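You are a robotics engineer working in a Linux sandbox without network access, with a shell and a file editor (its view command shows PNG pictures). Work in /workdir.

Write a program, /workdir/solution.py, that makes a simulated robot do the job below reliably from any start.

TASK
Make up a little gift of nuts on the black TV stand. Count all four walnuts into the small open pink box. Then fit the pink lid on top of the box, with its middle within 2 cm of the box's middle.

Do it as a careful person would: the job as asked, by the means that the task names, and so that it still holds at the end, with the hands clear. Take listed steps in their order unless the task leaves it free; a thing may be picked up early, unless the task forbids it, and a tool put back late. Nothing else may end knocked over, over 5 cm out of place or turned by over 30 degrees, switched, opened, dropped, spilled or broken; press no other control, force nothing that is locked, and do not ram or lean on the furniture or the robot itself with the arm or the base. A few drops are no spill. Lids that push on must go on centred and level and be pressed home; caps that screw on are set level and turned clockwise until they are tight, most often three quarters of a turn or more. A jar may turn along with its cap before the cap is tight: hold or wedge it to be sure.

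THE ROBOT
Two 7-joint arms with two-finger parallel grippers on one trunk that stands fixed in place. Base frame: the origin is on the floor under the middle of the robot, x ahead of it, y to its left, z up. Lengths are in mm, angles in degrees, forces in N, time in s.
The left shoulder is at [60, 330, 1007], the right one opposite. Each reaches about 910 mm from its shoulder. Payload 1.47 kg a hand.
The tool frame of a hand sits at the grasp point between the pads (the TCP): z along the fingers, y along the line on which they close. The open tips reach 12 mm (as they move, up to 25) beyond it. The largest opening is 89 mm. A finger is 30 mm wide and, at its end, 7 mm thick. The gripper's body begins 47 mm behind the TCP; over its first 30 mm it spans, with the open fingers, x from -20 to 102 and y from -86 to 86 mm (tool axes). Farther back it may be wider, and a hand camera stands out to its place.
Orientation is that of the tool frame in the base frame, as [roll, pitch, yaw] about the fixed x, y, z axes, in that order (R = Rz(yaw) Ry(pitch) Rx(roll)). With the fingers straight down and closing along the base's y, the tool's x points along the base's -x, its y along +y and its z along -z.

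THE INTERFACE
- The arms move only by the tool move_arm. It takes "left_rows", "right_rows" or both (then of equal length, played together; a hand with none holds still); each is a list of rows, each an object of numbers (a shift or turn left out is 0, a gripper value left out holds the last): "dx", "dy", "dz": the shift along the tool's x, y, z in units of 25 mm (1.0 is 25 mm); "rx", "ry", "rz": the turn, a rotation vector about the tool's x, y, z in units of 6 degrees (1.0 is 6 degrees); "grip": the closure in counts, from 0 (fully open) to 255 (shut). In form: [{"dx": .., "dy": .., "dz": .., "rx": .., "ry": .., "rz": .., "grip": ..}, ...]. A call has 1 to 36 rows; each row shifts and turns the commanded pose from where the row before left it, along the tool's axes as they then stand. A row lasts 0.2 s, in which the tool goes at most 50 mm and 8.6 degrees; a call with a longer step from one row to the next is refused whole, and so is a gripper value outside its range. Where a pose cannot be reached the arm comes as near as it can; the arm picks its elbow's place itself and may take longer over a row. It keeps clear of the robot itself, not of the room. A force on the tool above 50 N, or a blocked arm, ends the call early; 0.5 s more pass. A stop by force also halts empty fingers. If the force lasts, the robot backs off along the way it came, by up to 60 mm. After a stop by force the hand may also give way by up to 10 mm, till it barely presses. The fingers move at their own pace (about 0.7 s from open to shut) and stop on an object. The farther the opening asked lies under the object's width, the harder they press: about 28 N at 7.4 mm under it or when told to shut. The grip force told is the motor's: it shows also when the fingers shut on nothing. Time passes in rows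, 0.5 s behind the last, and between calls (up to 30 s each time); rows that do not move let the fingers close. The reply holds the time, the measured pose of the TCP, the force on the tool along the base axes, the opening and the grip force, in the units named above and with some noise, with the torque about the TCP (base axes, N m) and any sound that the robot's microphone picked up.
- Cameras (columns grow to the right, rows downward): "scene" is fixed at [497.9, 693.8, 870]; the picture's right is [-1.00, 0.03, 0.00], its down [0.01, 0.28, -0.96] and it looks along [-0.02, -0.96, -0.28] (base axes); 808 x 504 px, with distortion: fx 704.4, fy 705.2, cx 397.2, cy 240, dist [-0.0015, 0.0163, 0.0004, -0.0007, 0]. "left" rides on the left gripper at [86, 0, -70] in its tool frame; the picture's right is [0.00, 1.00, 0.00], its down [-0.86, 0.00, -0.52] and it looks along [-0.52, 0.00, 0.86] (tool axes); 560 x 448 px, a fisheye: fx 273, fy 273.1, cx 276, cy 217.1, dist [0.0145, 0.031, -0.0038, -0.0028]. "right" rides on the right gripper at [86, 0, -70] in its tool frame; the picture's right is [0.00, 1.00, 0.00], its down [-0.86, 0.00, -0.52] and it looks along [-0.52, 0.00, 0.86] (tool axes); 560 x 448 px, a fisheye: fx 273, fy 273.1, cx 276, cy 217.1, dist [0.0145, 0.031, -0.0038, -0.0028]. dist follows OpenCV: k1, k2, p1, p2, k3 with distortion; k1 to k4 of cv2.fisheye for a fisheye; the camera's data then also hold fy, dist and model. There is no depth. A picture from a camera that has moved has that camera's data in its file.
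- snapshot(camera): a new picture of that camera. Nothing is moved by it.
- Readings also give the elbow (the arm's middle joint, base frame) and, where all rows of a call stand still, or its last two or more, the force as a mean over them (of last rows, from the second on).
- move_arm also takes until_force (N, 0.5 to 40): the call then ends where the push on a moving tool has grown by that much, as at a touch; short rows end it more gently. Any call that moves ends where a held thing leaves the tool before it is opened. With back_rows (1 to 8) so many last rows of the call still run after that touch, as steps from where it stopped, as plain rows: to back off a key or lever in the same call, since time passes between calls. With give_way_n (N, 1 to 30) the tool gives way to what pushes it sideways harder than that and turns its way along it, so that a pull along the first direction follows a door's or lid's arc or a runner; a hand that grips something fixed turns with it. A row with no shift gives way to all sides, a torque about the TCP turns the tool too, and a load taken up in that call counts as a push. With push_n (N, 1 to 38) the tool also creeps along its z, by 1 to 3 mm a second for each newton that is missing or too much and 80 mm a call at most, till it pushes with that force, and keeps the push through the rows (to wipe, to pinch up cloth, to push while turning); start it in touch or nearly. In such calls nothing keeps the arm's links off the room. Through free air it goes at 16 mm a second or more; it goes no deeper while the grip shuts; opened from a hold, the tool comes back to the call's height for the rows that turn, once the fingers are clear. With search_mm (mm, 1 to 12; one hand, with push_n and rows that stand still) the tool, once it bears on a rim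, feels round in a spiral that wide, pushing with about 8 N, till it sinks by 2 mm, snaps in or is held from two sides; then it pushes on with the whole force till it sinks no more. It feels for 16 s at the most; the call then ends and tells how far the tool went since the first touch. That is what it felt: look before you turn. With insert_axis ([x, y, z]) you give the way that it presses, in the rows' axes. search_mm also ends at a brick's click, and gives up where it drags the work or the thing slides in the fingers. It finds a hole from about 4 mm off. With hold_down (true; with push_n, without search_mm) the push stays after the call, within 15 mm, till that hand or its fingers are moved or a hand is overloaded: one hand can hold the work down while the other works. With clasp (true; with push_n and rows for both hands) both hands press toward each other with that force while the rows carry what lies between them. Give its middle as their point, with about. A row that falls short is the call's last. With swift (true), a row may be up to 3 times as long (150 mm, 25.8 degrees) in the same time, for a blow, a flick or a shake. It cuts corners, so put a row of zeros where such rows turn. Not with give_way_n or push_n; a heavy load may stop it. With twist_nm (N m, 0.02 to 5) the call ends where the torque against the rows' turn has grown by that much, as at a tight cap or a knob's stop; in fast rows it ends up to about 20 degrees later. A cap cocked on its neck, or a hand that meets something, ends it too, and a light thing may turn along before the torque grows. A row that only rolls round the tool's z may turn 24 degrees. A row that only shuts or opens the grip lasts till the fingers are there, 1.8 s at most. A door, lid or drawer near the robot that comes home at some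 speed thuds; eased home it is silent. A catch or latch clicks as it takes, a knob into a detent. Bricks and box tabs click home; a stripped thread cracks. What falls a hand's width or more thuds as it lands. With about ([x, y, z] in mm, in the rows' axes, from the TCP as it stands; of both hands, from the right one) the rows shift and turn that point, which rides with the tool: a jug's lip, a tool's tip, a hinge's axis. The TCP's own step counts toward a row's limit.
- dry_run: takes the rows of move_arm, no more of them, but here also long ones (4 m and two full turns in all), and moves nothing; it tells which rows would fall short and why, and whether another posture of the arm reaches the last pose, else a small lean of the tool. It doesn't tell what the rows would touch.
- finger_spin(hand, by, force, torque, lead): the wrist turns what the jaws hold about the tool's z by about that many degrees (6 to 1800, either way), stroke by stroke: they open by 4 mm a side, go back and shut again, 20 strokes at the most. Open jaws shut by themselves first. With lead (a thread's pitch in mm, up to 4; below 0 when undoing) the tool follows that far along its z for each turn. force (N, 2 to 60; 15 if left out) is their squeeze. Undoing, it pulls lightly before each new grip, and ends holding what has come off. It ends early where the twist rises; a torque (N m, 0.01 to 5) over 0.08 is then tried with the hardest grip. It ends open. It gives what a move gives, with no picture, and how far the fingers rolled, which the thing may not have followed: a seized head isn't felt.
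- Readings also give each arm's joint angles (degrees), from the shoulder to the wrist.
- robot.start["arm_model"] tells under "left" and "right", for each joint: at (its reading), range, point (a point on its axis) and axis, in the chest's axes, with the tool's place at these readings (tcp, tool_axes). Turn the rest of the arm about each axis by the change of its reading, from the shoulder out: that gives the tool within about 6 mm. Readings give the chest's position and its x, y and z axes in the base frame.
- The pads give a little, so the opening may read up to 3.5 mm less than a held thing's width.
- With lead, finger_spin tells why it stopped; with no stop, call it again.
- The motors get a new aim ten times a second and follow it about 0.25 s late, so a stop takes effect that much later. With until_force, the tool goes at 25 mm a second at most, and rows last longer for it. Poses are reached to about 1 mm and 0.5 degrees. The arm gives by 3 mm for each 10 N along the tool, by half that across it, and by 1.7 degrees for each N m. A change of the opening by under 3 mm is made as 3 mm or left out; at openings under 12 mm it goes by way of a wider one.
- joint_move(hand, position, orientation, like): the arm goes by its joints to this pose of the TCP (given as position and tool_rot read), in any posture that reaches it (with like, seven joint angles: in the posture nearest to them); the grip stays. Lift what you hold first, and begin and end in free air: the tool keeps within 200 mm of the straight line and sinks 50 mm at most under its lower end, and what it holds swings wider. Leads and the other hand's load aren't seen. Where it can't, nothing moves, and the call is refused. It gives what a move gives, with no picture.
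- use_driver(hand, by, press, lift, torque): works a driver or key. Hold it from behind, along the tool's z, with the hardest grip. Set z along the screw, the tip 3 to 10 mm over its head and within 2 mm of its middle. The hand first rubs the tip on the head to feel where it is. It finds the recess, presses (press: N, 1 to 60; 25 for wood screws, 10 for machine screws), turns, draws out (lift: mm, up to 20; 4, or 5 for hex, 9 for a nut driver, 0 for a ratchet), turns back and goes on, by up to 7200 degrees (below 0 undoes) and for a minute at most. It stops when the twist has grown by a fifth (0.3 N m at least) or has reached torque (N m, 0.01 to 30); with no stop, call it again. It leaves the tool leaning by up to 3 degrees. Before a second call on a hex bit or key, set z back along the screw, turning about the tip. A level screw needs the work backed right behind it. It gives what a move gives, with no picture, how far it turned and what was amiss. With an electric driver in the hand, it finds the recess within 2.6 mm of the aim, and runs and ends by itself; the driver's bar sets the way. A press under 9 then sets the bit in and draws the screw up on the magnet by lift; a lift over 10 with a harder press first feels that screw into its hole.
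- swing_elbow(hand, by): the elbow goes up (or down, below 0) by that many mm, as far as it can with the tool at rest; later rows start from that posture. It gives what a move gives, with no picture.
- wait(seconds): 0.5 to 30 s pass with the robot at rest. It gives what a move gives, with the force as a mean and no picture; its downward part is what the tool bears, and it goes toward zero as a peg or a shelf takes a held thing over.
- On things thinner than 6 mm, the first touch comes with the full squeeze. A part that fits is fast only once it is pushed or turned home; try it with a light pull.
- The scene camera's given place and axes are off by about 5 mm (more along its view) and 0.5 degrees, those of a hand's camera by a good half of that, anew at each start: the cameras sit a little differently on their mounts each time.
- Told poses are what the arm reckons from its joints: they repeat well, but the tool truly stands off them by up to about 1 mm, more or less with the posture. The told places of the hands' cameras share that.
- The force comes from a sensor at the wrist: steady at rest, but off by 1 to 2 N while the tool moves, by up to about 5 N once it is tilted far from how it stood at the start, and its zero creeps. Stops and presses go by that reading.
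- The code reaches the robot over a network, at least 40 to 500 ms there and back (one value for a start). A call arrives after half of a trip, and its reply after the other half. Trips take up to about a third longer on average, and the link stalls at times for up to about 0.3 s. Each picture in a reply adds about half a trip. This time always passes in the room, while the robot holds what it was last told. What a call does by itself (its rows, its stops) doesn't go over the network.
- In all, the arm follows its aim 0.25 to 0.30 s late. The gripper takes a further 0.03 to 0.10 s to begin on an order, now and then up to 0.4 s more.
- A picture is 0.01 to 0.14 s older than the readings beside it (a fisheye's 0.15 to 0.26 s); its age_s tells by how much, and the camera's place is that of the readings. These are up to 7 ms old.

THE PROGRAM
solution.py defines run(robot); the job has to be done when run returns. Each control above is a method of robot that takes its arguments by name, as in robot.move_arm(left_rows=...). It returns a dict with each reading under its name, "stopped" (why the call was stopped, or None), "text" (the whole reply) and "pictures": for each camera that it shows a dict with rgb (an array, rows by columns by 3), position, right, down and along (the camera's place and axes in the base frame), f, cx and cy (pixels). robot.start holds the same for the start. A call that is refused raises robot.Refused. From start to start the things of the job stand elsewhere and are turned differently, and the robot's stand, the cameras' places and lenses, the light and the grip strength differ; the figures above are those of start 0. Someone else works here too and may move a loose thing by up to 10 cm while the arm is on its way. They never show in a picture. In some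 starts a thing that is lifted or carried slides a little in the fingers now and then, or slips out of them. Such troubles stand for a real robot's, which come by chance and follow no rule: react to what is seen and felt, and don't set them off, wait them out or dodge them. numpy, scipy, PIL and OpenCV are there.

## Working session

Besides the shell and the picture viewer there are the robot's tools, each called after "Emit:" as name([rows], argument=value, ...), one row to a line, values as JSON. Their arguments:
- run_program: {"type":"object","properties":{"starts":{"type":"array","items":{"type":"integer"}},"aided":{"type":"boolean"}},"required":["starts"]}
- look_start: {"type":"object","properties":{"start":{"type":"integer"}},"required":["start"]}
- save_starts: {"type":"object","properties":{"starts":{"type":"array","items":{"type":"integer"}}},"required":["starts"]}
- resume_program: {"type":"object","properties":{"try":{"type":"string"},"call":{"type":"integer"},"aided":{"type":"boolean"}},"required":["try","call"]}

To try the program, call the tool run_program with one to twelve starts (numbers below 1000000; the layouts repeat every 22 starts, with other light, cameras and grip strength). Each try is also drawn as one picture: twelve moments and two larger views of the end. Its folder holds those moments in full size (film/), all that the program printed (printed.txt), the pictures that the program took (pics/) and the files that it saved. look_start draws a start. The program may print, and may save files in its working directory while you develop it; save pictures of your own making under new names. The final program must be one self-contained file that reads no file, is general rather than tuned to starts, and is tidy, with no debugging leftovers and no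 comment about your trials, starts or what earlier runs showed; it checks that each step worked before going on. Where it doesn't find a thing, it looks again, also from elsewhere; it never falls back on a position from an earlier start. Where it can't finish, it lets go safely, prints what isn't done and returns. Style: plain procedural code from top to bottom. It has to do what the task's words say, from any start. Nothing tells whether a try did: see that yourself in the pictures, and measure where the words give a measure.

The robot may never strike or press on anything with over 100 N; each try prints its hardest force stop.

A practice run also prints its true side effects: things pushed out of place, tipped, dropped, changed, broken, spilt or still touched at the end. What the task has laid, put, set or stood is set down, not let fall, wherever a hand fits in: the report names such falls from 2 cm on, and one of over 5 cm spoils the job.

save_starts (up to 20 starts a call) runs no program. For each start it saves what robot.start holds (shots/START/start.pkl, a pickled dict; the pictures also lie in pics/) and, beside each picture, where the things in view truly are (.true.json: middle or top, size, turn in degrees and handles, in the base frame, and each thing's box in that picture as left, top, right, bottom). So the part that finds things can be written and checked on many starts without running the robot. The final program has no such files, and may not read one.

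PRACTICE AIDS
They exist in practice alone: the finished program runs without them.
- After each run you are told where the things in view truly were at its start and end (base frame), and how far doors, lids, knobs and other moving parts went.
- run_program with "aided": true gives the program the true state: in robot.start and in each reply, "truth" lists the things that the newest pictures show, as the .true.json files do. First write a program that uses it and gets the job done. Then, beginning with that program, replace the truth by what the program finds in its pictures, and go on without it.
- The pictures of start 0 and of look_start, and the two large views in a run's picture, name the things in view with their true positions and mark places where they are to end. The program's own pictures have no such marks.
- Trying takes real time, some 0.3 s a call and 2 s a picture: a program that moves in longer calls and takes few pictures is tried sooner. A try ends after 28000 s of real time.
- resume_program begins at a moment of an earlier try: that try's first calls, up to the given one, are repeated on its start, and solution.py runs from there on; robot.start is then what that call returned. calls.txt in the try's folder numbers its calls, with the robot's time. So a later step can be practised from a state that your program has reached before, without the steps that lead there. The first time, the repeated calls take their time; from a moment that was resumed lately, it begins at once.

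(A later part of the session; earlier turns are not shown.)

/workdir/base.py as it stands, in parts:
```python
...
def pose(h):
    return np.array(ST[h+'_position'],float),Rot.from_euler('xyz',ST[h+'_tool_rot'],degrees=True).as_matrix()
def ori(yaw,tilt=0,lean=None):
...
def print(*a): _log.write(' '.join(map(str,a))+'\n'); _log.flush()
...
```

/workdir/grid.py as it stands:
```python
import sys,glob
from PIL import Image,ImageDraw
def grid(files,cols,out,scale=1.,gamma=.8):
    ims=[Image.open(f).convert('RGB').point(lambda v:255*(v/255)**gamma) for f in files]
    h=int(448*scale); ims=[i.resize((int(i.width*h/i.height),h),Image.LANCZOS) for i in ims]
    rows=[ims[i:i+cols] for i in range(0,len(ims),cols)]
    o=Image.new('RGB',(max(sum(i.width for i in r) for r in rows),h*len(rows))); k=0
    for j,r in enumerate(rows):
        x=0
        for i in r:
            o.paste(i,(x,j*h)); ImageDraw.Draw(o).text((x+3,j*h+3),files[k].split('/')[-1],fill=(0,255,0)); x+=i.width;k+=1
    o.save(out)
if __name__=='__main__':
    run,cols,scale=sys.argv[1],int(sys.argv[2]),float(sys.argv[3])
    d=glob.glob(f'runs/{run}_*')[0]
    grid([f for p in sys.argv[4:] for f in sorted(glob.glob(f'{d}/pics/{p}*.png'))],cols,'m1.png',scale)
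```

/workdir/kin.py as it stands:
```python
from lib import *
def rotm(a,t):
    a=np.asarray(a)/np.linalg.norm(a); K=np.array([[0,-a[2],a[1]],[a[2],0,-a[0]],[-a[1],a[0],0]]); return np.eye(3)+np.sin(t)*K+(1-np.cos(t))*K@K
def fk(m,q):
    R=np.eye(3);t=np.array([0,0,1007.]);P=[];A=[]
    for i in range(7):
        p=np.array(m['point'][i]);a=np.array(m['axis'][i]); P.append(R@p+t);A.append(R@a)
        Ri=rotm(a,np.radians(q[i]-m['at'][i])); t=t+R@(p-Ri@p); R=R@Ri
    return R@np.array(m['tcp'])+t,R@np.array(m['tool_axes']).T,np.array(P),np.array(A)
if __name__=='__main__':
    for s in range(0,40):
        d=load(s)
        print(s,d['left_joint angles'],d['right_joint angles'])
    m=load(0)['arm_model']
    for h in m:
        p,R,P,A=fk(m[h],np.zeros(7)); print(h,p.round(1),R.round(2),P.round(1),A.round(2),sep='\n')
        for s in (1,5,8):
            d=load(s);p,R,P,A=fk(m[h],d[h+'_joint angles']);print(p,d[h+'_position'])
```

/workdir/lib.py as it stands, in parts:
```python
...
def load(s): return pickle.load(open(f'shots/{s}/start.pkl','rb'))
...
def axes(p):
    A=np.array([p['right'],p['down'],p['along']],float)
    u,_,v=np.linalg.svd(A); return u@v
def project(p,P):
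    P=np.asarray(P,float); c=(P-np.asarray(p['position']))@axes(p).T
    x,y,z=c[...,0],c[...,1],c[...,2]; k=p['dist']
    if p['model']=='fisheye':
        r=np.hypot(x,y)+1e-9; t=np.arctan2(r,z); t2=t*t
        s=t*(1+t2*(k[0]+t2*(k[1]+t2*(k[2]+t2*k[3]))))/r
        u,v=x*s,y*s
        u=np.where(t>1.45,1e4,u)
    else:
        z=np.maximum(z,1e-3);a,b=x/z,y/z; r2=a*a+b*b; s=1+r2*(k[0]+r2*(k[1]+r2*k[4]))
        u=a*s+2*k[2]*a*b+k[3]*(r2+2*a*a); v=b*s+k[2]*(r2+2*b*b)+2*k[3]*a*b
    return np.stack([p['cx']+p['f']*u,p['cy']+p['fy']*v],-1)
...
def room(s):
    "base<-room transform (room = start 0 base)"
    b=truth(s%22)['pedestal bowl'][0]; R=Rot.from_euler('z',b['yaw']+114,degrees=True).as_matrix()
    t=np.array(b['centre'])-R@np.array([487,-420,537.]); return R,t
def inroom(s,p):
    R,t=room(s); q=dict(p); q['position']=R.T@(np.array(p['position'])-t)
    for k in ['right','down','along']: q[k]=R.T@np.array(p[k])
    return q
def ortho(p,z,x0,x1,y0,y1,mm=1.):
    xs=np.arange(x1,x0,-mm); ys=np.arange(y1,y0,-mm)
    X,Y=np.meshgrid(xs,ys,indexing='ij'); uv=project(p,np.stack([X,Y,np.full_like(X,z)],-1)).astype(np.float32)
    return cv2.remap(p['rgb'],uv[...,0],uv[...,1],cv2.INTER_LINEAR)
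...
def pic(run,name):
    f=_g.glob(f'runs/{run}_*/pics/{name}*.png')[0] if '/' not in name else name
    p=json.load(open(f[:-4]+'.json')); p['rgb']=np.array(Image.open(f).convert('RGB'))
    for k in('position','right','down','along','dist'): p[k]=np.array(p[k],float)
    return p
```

View /workdir/runs/008_start11/film.png

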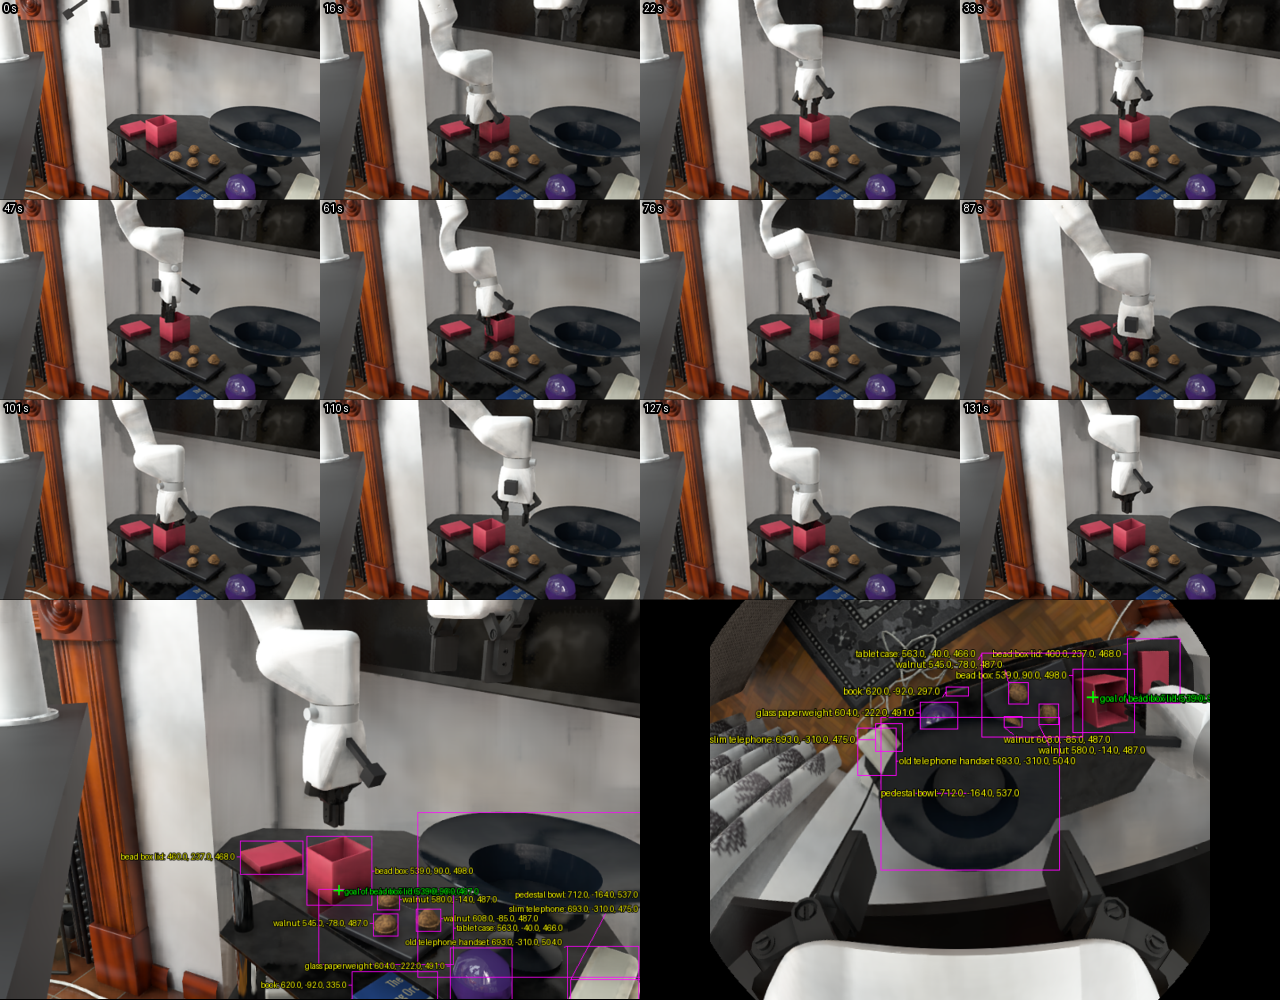

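```bash
cd /workdir && head -40 runs/008_start11/calls.txt | cut -c1-260; ls runs/008_start11; cat > t8.py <<'E'
from lib import *
from kin import *
R,t=room(11)
n=np.array([np.sin(np.radians(54.4)),-np.cos(np.radians(54.4))])
for p,r in [((558.3,135.9,579.6),(179.9,0,-72.7)),((558.3,134.2,570.2),(179.9,.1,-72.7)),((556,134.2,569.9),(179.4,.3,-73)),((552.6,133.3,569),(178.6,.5,-73.3)),((547,131.4,566.5),(177.4,1.3,-73.4)),((546.8,125.8,560.3),(179.5,3,-3.9)),((553.4,127.1,576.2),(179.2,-15.4,-73.1)),((577,138,498.1),(180,-15,-72.1)),((568.2,144.5,546.7),(179.1,-14.6,-72)),((565.9,140.4,550.4),(177.7,-18.4,-72.3)),((594.6,148.8,548.8),(179.7,-24.4,-72.1)),((595.5,150.6,552.2),(179.5,-27,-72.7))]:
    Q=Rot.from_euler('xyz',r,degrees=True).as_matrix(); w=R.T@(np.array(p)-Q[:,2]*247-t); c=R.T@(np.array(p)-t)
    print(p,'tcp behind',((c[:2]-[712,0])@n).round(1),'wrist behind',((w[:2]-[712,0])@n).round(1),'z',w[2].round(1))
E
python t8.py; python grid.py 008 3 1.2 010_scene 060_scene 088_scene 111_scene 087_left 093_left
```

```text
1 1.4 s joint_move
2 4.1 s joint_move
3 5.7 s joint_move
4 6.9 s move_arm
5 7.0 s snapshot
6 8.0 s move_arm
7 15.6 s move_arm
8 15.6 s snapshot
9 15.8 s snapshot
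10 17.6 s move_arm
11 17.7 s snapshot
12 18.9 s move_arm
13 20.5 s move_arm
14 21.5 s move_arm
15 21.6 s snapshot
16 22.6 s move_arm
17 23.9 s move_arm
18 24.9 s move_arm
19 25.0 s snapshot
20 26.1 s move_arm
21 28.0 s move_arm
22 29.3 s move_arm
23 29.4 s snapshot
24 30.3 s move_arm
25 31.4 s move_arm
26 32.3 s move_arm
27 32.4 s snapshot
28 33.4 s move_arm
29 34.5 s move_arm
30 35.4 s move_arm
31 35.5 s snapshot
32 36.8 s move_arm
33 38.3 s move_arm
34 40.2 s move_arm
35 40.2 s snapshot
36 41.9 s move_arm
37 43.3 s move_arm
38 44.4 s move_arm
39 44.5 s snapshot
40 46.6 s move_arm
calls.txt
film
film.png
log.txt
pics
printed.txt
solution.py
(558.3, 135.9, 579.6) tcp behind -41.1 wrist behind -40.7 z 826.6
(558.3, 134.2, 570.2) tcp behind -41.4 wrist behind -40.9 z 817.2
(556, 134.2, 569.9) tcp behind -43.7 wrist behind -40.9 z 816.9
(552.6, 133.3, 569) tcp behind -47.2 wrist behind -40.9 z 815.9
(547, 131.4, 566.5) tcp behind -53.0 wrist behind -41.2 z 813.2
(546.8, 125.8, 560.3) tcp behind -54.1 wrist behind -41.0 z 807.0
(553.4, 127.1, 576.2) tcp behind -47.4 wrist behind -52.5 z 814.3
(577, 138, 498.1) tcp behind -22.3 wrist behind -31.8 z 736.7
(568.2, 144.5, 546.7) tcp behind -29.9 wrist behind -35.4 z 785.7
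(565.9, 140.4, 550.4) tcp behind -32.9 wrist behind -34.3 z 784.6
(594.6, 148.8, 548.8) tcp behind -3.2 wrist behind -17.0 z 773.7
(595.5, 150.6, 552.2) tcp behind -2.0 wrist behind -15.3 z 772.3
```

View /workdir/m1.png

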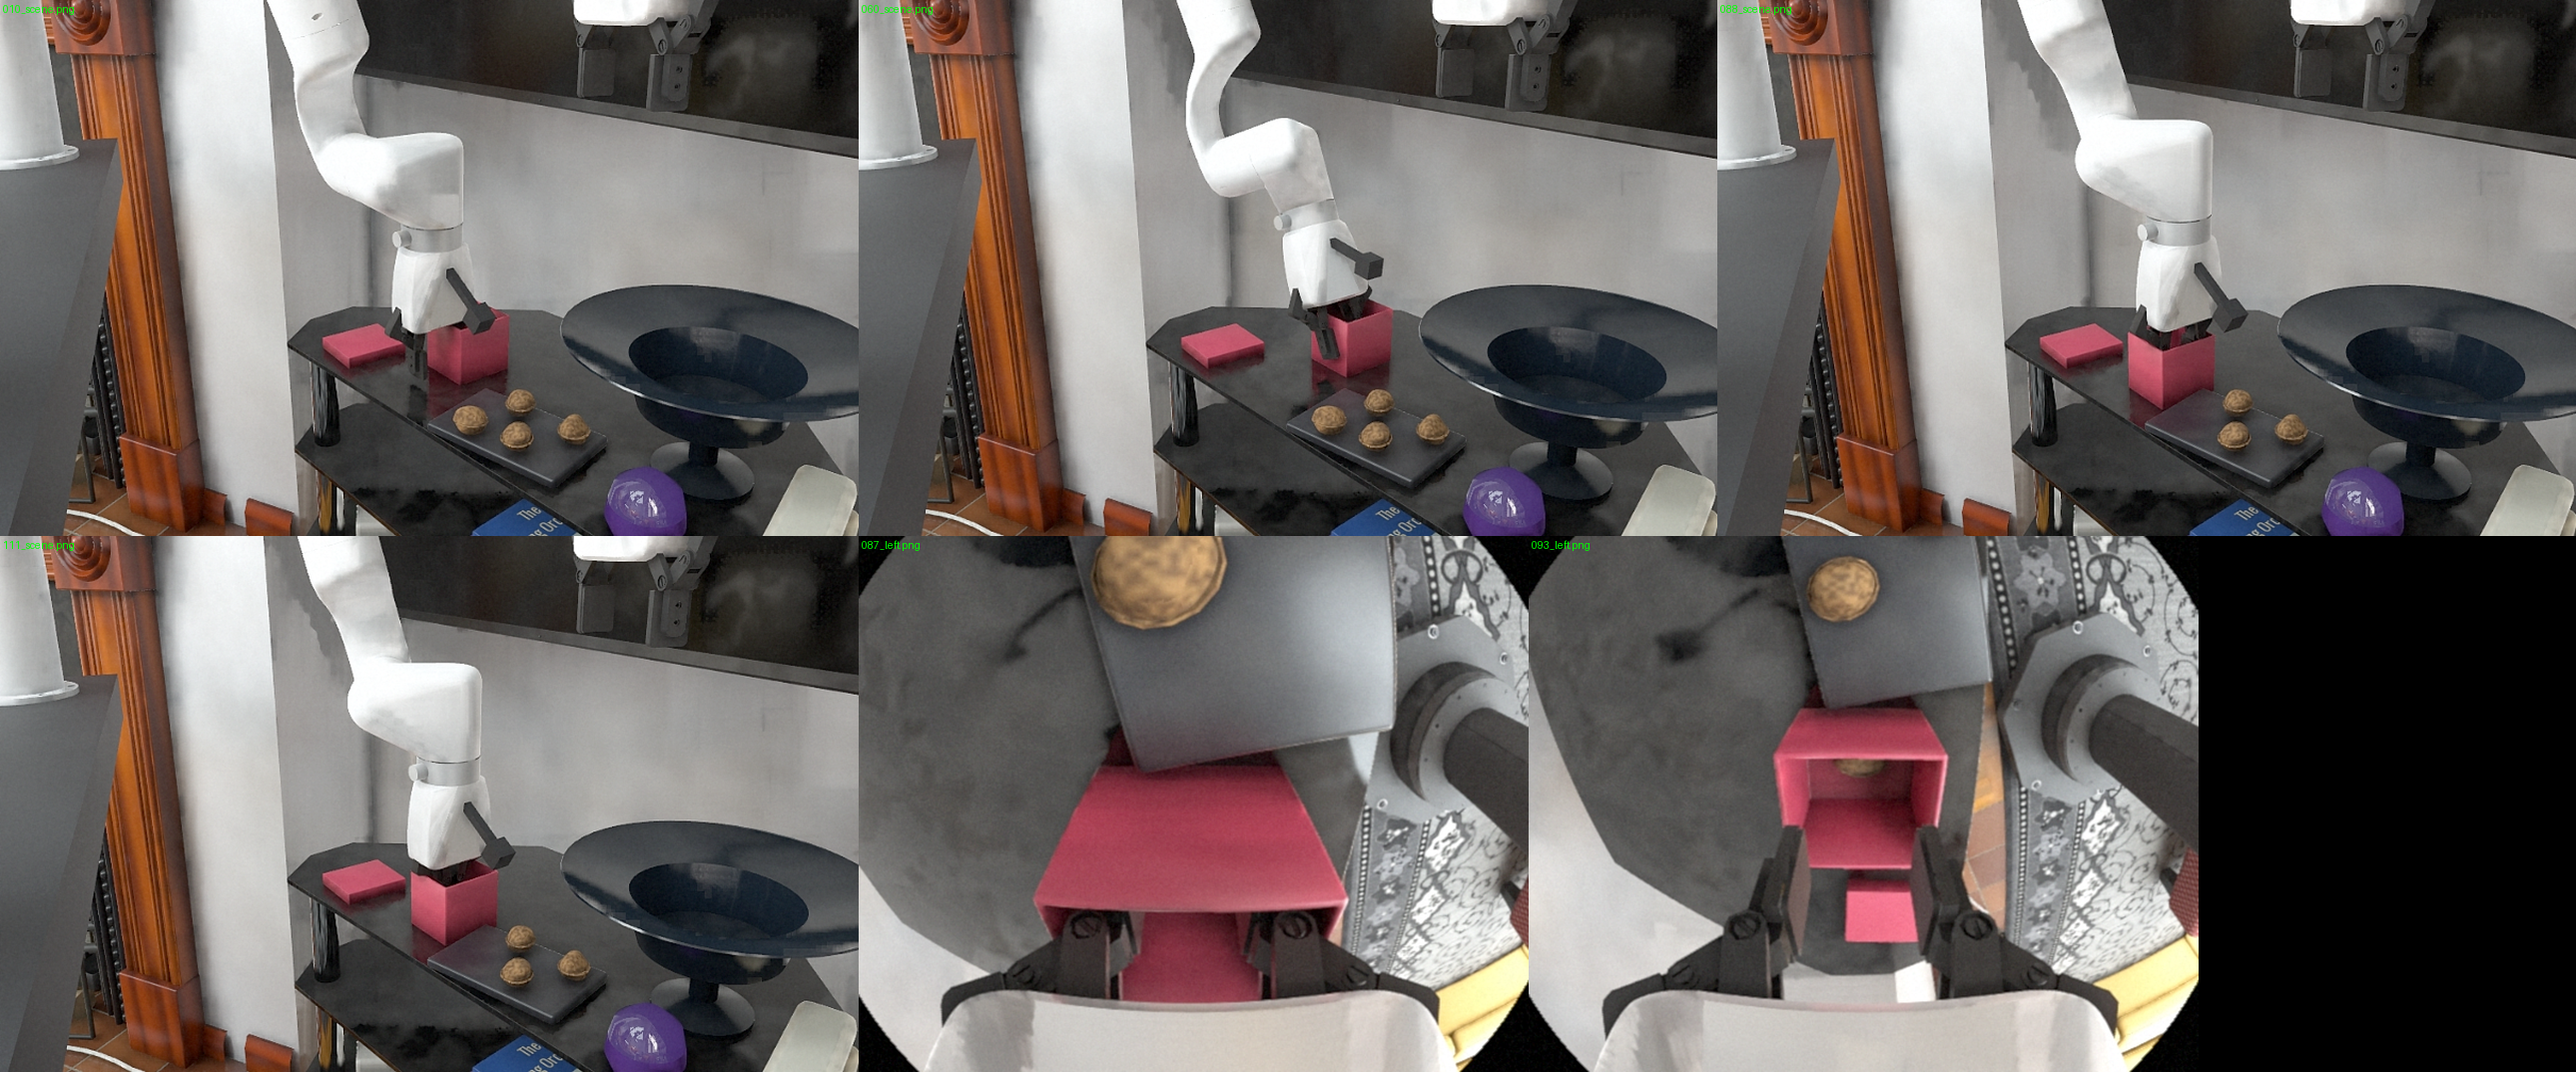

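```bash
cd /workdir && cat > t9.py <<'E'
import sys
from grid import grid
ss=list(map(int,sys.argv[1:]))
grid([f'shots/{s}/pics/000_{c}.png' for s in ss for c in('scene','left','right')],6,'m1.png',.72)
E
python t9.py 0 1 2 3 4 5 6 7 8 9
```

```text
(no output)
```

View /workdir/m1.png

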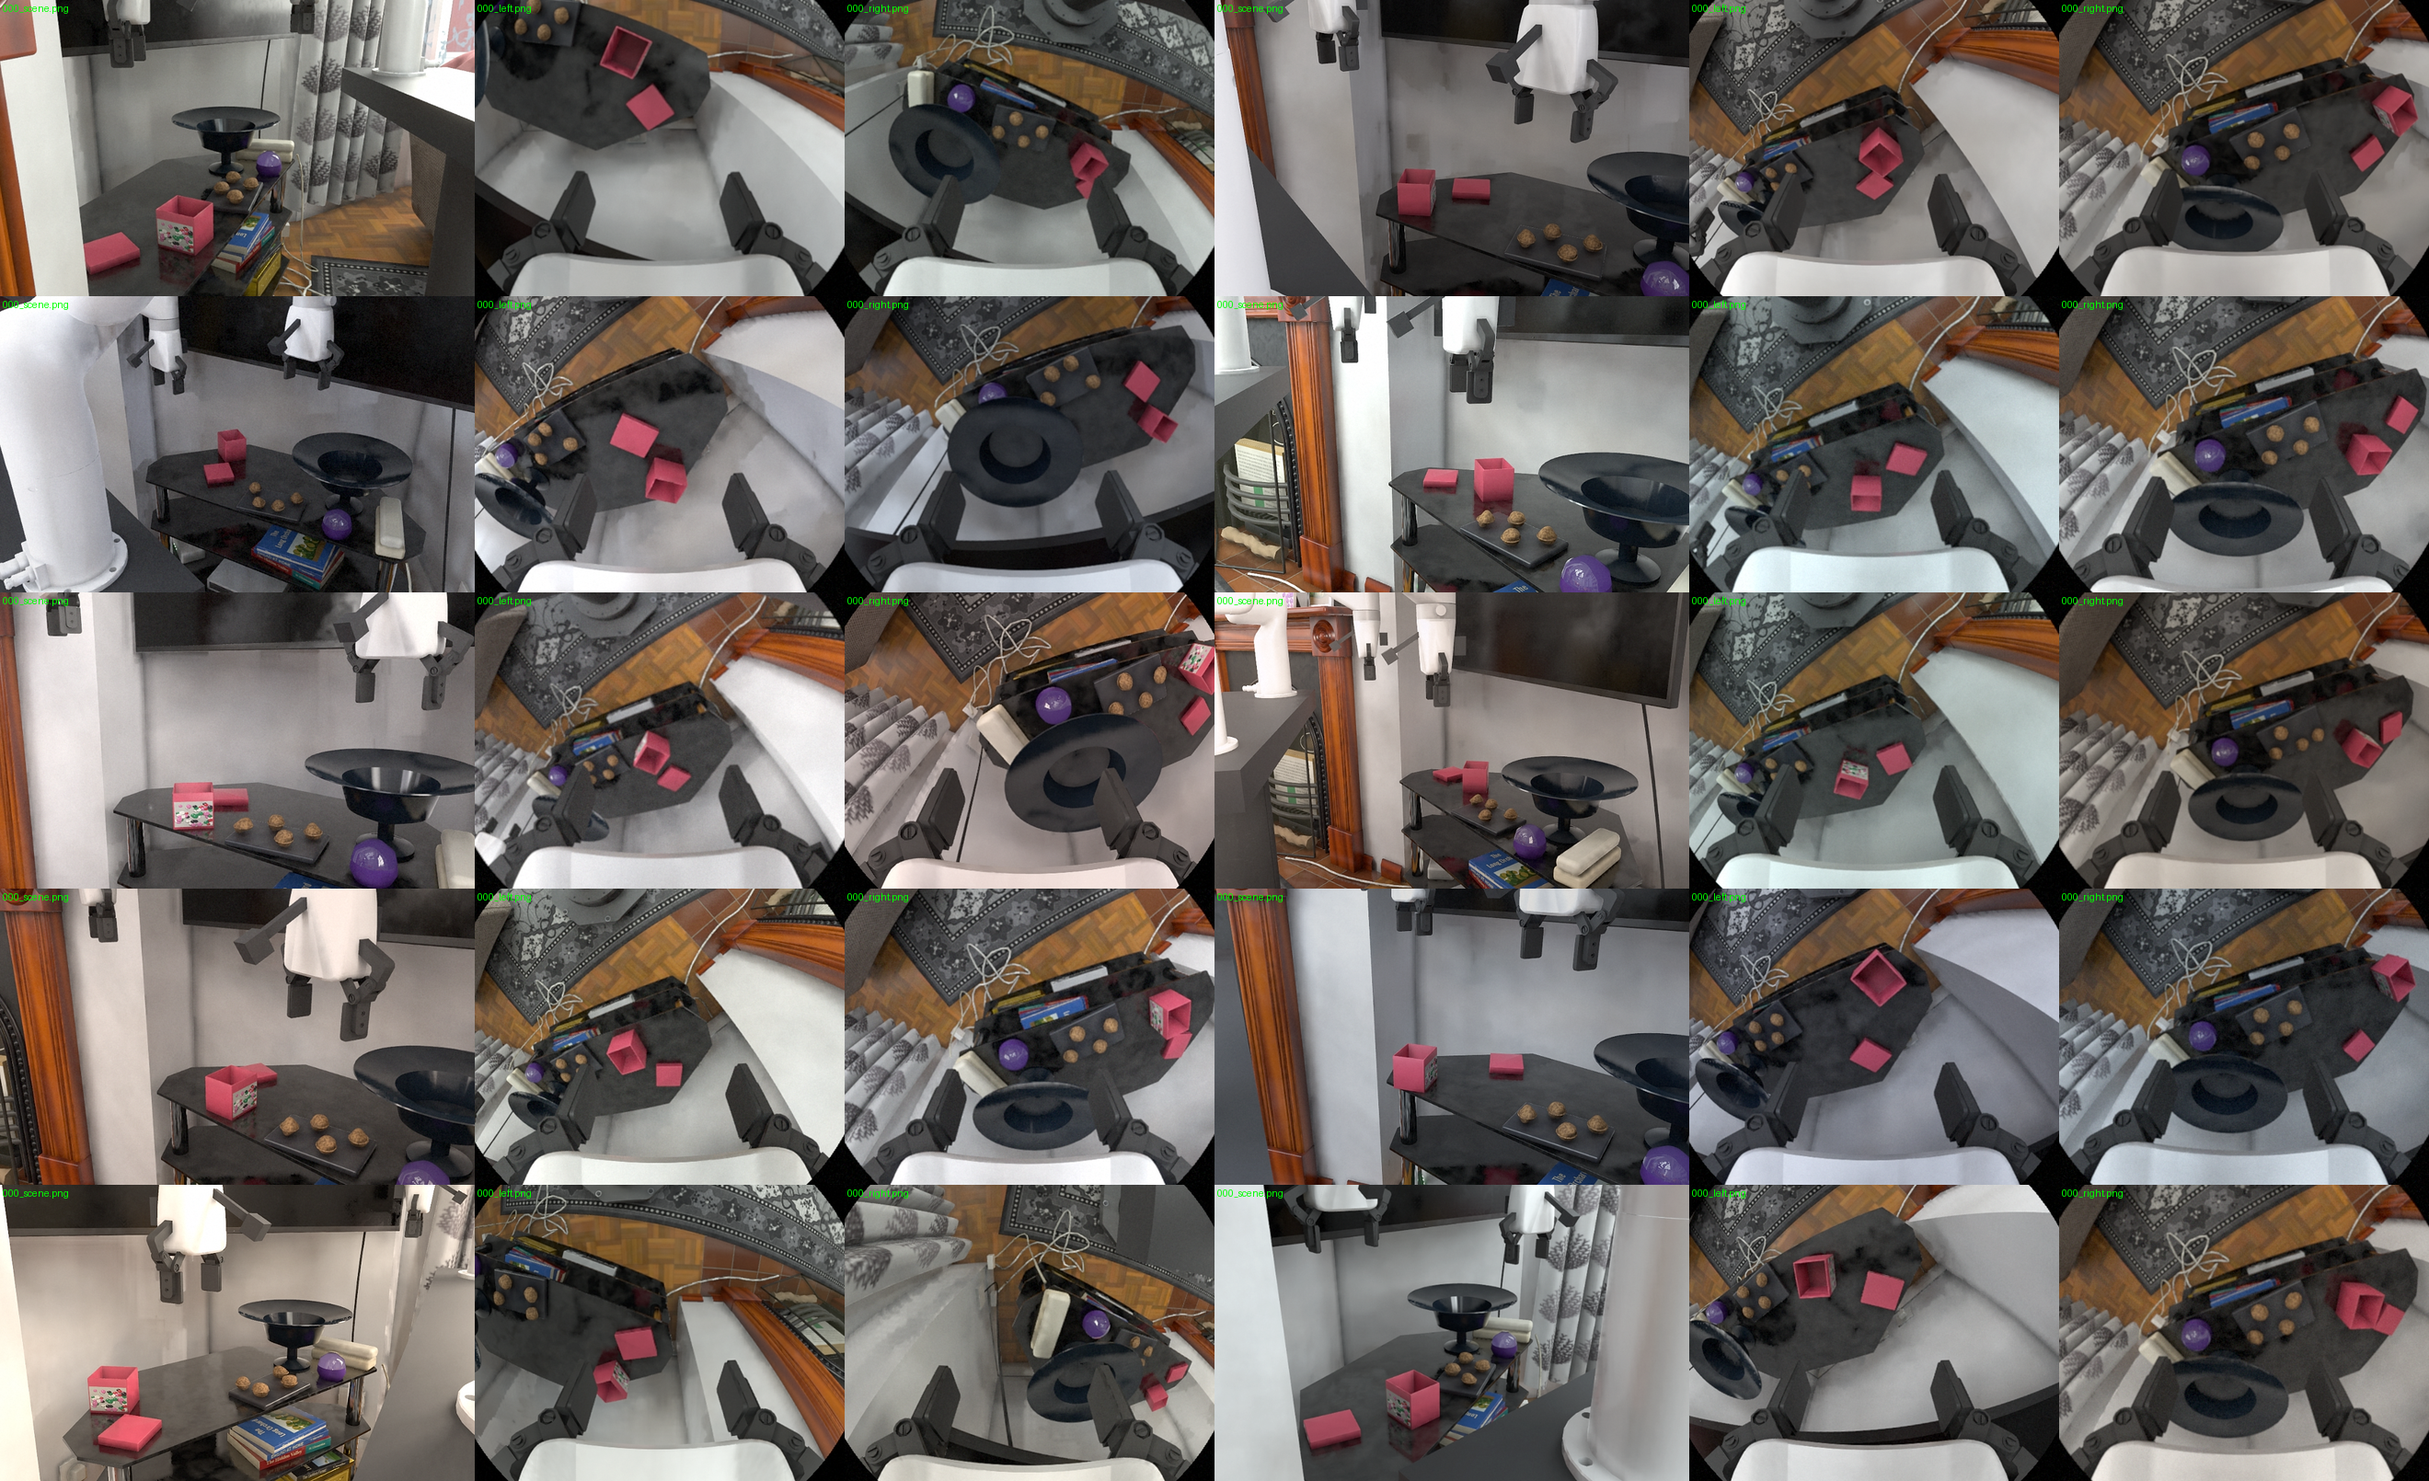

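```bash
cd /workdir && cat > t10.py <<'E'
from lib import *
import warnings; warnings.simplefilter('ignore')
x0,x1,y0,y1=150,1000,-700,400
S=[]
for s in range(40):
    d=load(s)
    for c in('left','right'):
        p=inroom(s,d['pictures'][c]); im=p['rgb'].copy(); im[300:]=0; im[250:,90:200]=0; im[250:,360:470]=0
        p['rgb']=np.dstack([im,(im.sum(2)>0).astype(np.uint8)*255]); o=ortho(p,460,x0,x1,y0,y1,1.25)
        S.append(o)
S=np.array(S); out=np.zeros(S.shape[1:3]+(3,),np.uint8)
for i in range(0,S.shape[1],40):
    b=S[:,i:i+40].astype(np.float32); b[b[...,3]<250]=np.nan; out[i:i+40]=np.nan_to_num(np.nanmedian(b[...,:3],0))
out=(255*(out/255)**.6).astype(np.uint8); out=cv2.resize(out,None,fx=2.5,fy=2.5,interpolation=cv2.INTER_CUBIC)
np.save('mos.npy',out)
for x in range(200,1000,100): cv2.line(out,(0,int((x1-x)*2)),(3000,int((x1-x)*2)),(0,255,0),1); cv2.putText(out,str(x),(0,int((x1-x)*2)),0,.7,(0,255,0),2)
for y in range(-700,400,100): cv2.line(out,(int((y1-y)*2),0),(int((y1-y)*2),3000),(0,255,0),1); cv2.putText(out,str(y),(int((y1-y)*2),20),0,.7,(0,255,0),2)
Image.fromarray(out).save('m1.png')
E
python t10.py
```

```text
(no output)
```

View /workdir/m1.png

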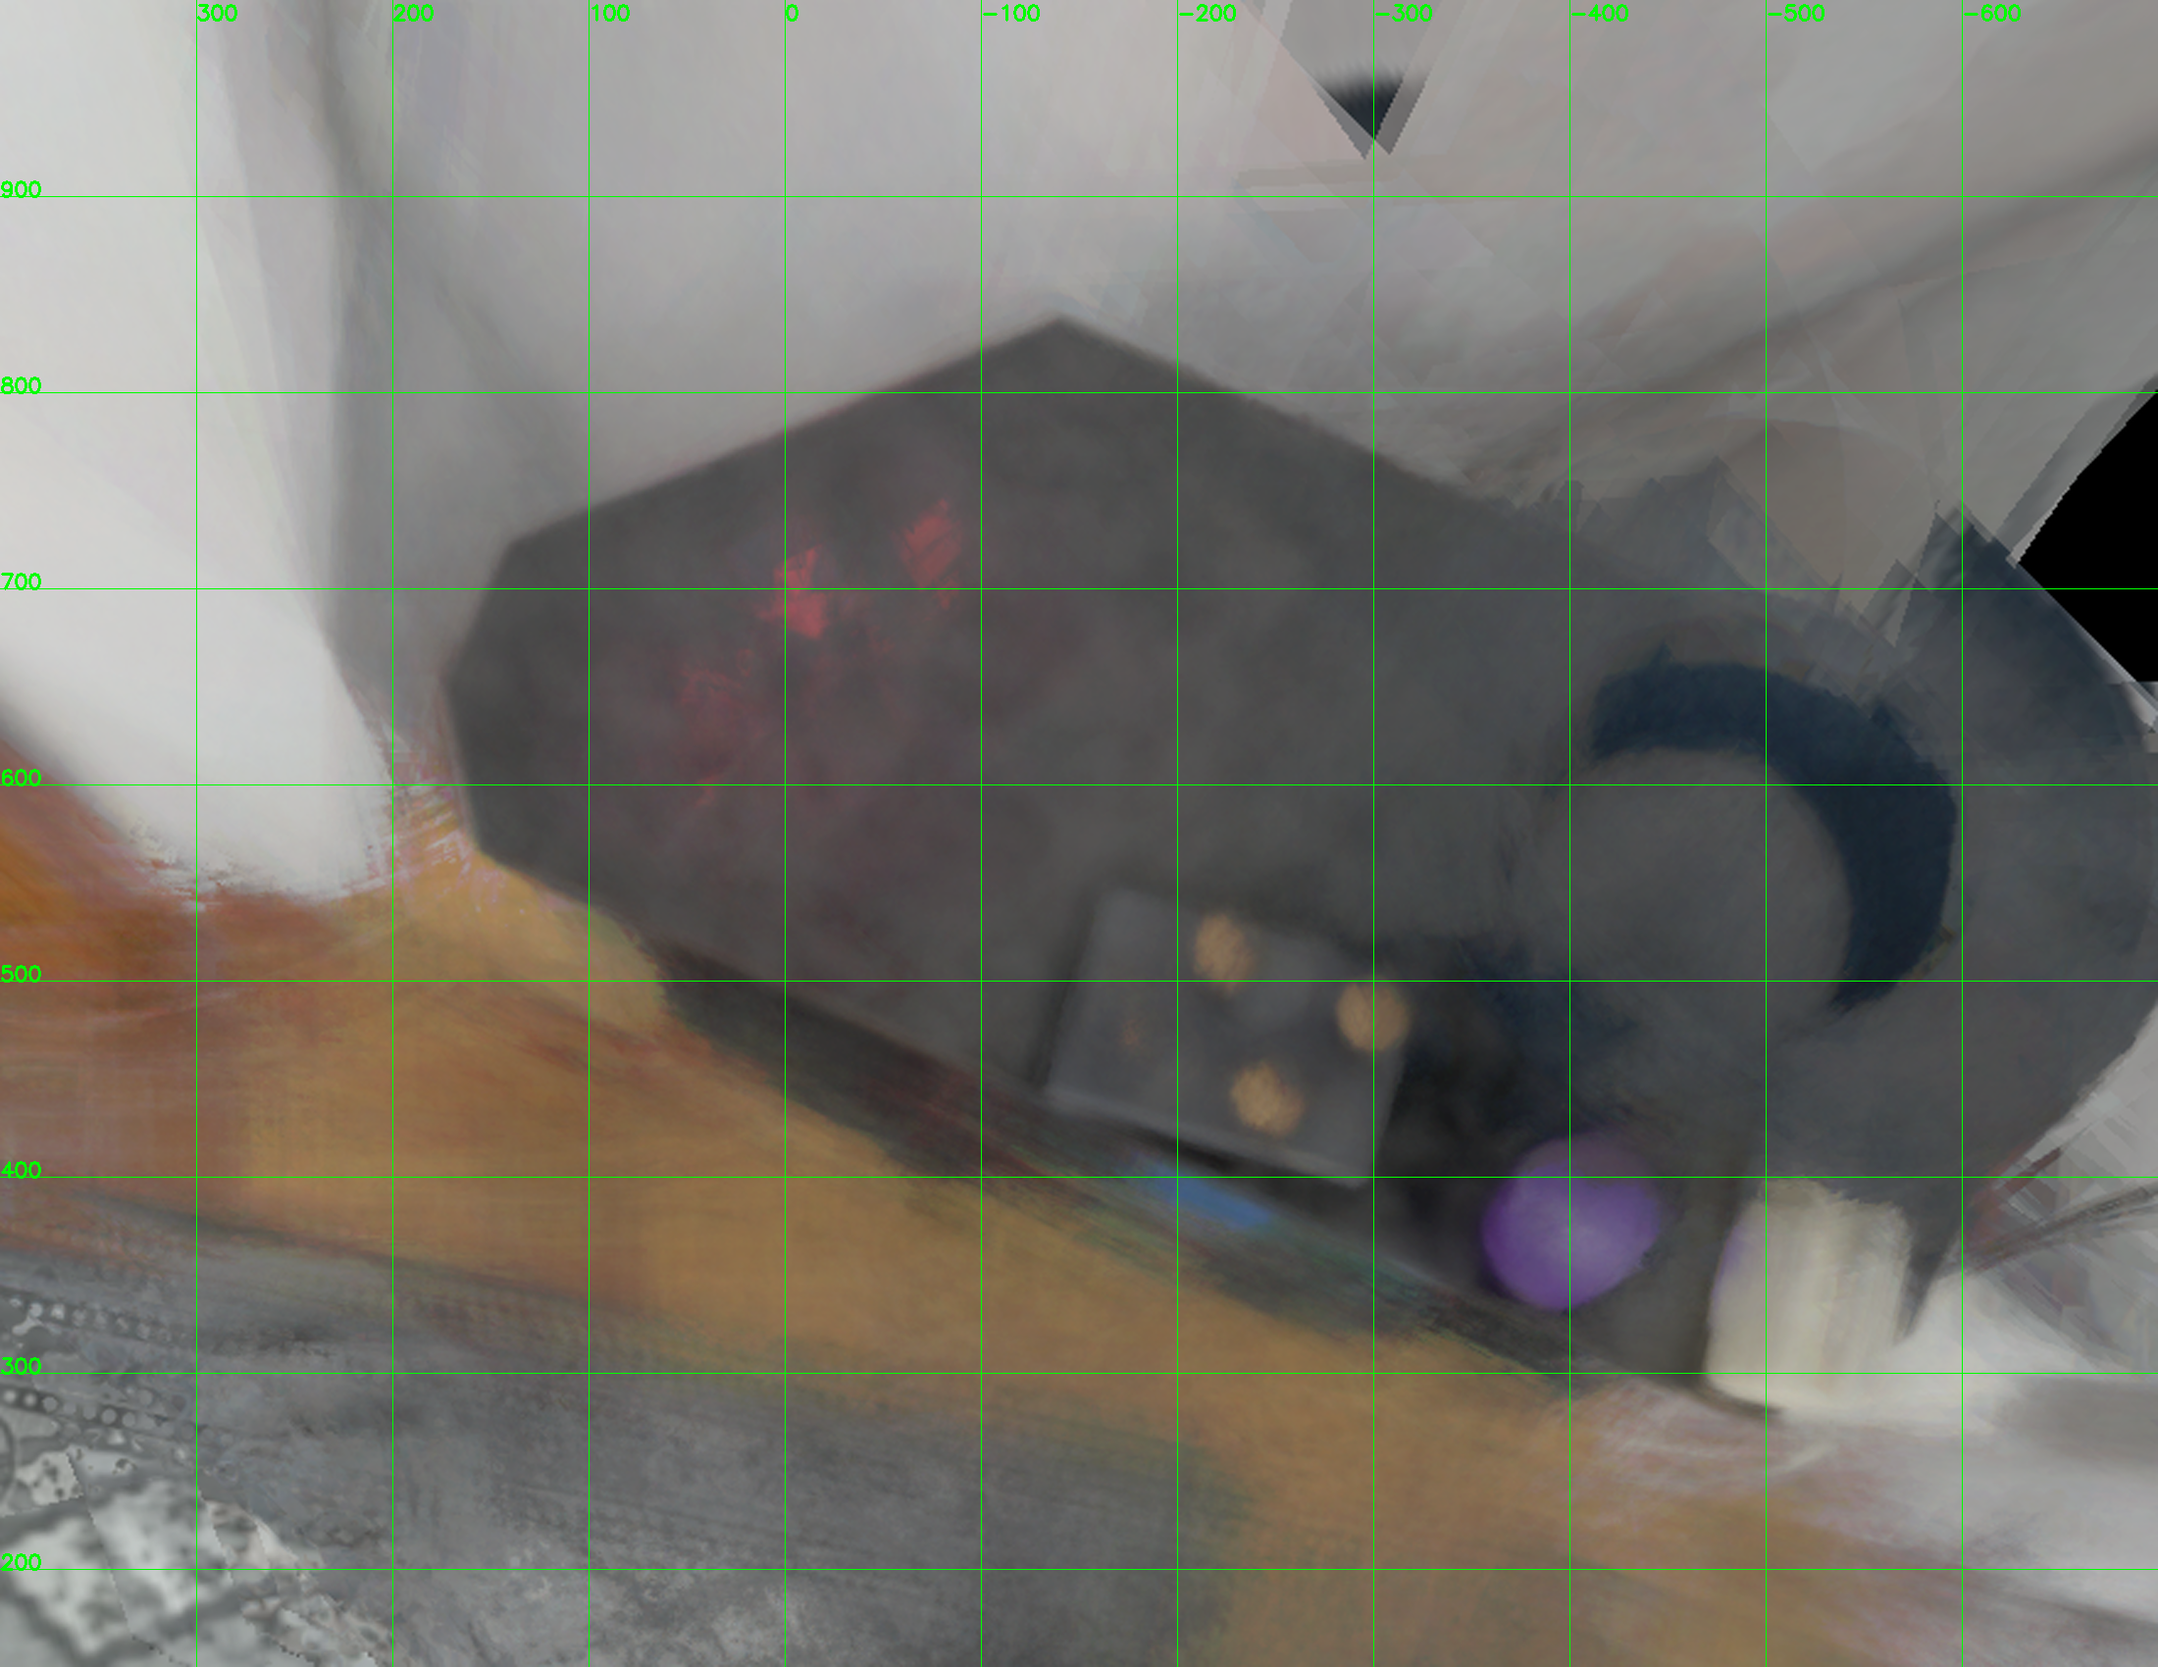

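```bash
cd /workdir && cat > t11.py <<'E'
from lib import *
import os
C=[]
def tool_from_cam(p):
    Cm=np.array([[0,1,0],[-.855,0,-.518],[-.518,0,.855]]); R=axes(p).T@Cm; u,_,v=np.linalg.svd(R);R=u@v
    return p['position']-R@[86,0,-70],R
for s in range(40):
    d=load(s)
    for h in('left','right'):
        C.append((f'{s}{h}',d['pictures']['scene'],np.array(d[h+'_position']),Rot.from_euler('xyz',d[h+'_tool_rot'],degrees=True).as_matrix()))
for f in sorted(_f for _f in __import__('glob').glob('runs/00[3-8]*/pics/*_scene.png')):
    n=int(os.path.basename(f)[:3])
    for k in(n-1,n+1):
        g=os.path.dirname(f)+f'/{k:03d}_left.png'
        if os.path.exists(g): C.append((f[5:8]+':%d'%n,pic('',f),*tool_from_cam(pic('',g)))); break
out={0:[],1:[]}
for nm,p,t,R in C:
    v=R.T@(np.array(p['position'])-(t-R[:,2]*80)); D=np.linalg.norm(v); v/=D
    uv=project(p,t+np.array([[0,0,20],[0,0,-170]])@R.T)
    if (uv>0).all() and (uv[:,0]<808).all() and (uv[:,1]<504).all():
        for a in(0,1): out[a].append((abs(v[a]),nm,D,v,p,t,R))
ims=[]
for a in(1,0):
    row=[]
    for c,nm,D,v,p,t,R in sorted(out[a],key=lambda e:-e[0])[:4]:
        print(a,nm,D.round(),v.round(2)); k=2.2
        U,Z=np.meshgrid(np.arange(-110,130,1/k),np.arange(-300,40,1/k)); P=np.zeros(U.shape+(3,)); P[...,1-a]=U; P[...,2]=Z
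        uv=project(p,t+P@R.T).astype(np.float32); im=cv2.remap(p['rgb'],uv[...,0],uv[...,1],cv2.INTER_CUBIC); im=(255*(im/255)**.7).astype(np.uint8)
        for u in range(-100,130,20):
            for z in range(-300,40,20): cv2.circle(im,(int((u+110)*k),int((z+300)*k)),3 if u%100==0 and z%100==0 else 1,(255,0,0),-1)
        cv2.putText(im,nm,(5,20),0,.7,(0,200,0),2); row.append(im)
    ims.append(np.hstack(row))
Image.fromarray(np.vstack(ims)).save('m1.png')
E
python t11.py
```

```text
1 5left 1239.0 [ 0.01 -1.   -0.02]
1 25left 1377.0 [-0.03 -1.   -0.  ]
1 21right 1275.0 [0.11 0.99 0.01]
1 5right 835.0 [ 0.16 -0.99 -0.04]
0 003:42 883.0 [-0.93 -0.29 -0.22]
0 003:38 884.0 [-0.92 -0.34 -0.21]
0 003:35 892.0 [-0.89 -0.41 -0.2 ]
0 003:32 902.0 [-0.88 -0.44 -0.19]
```

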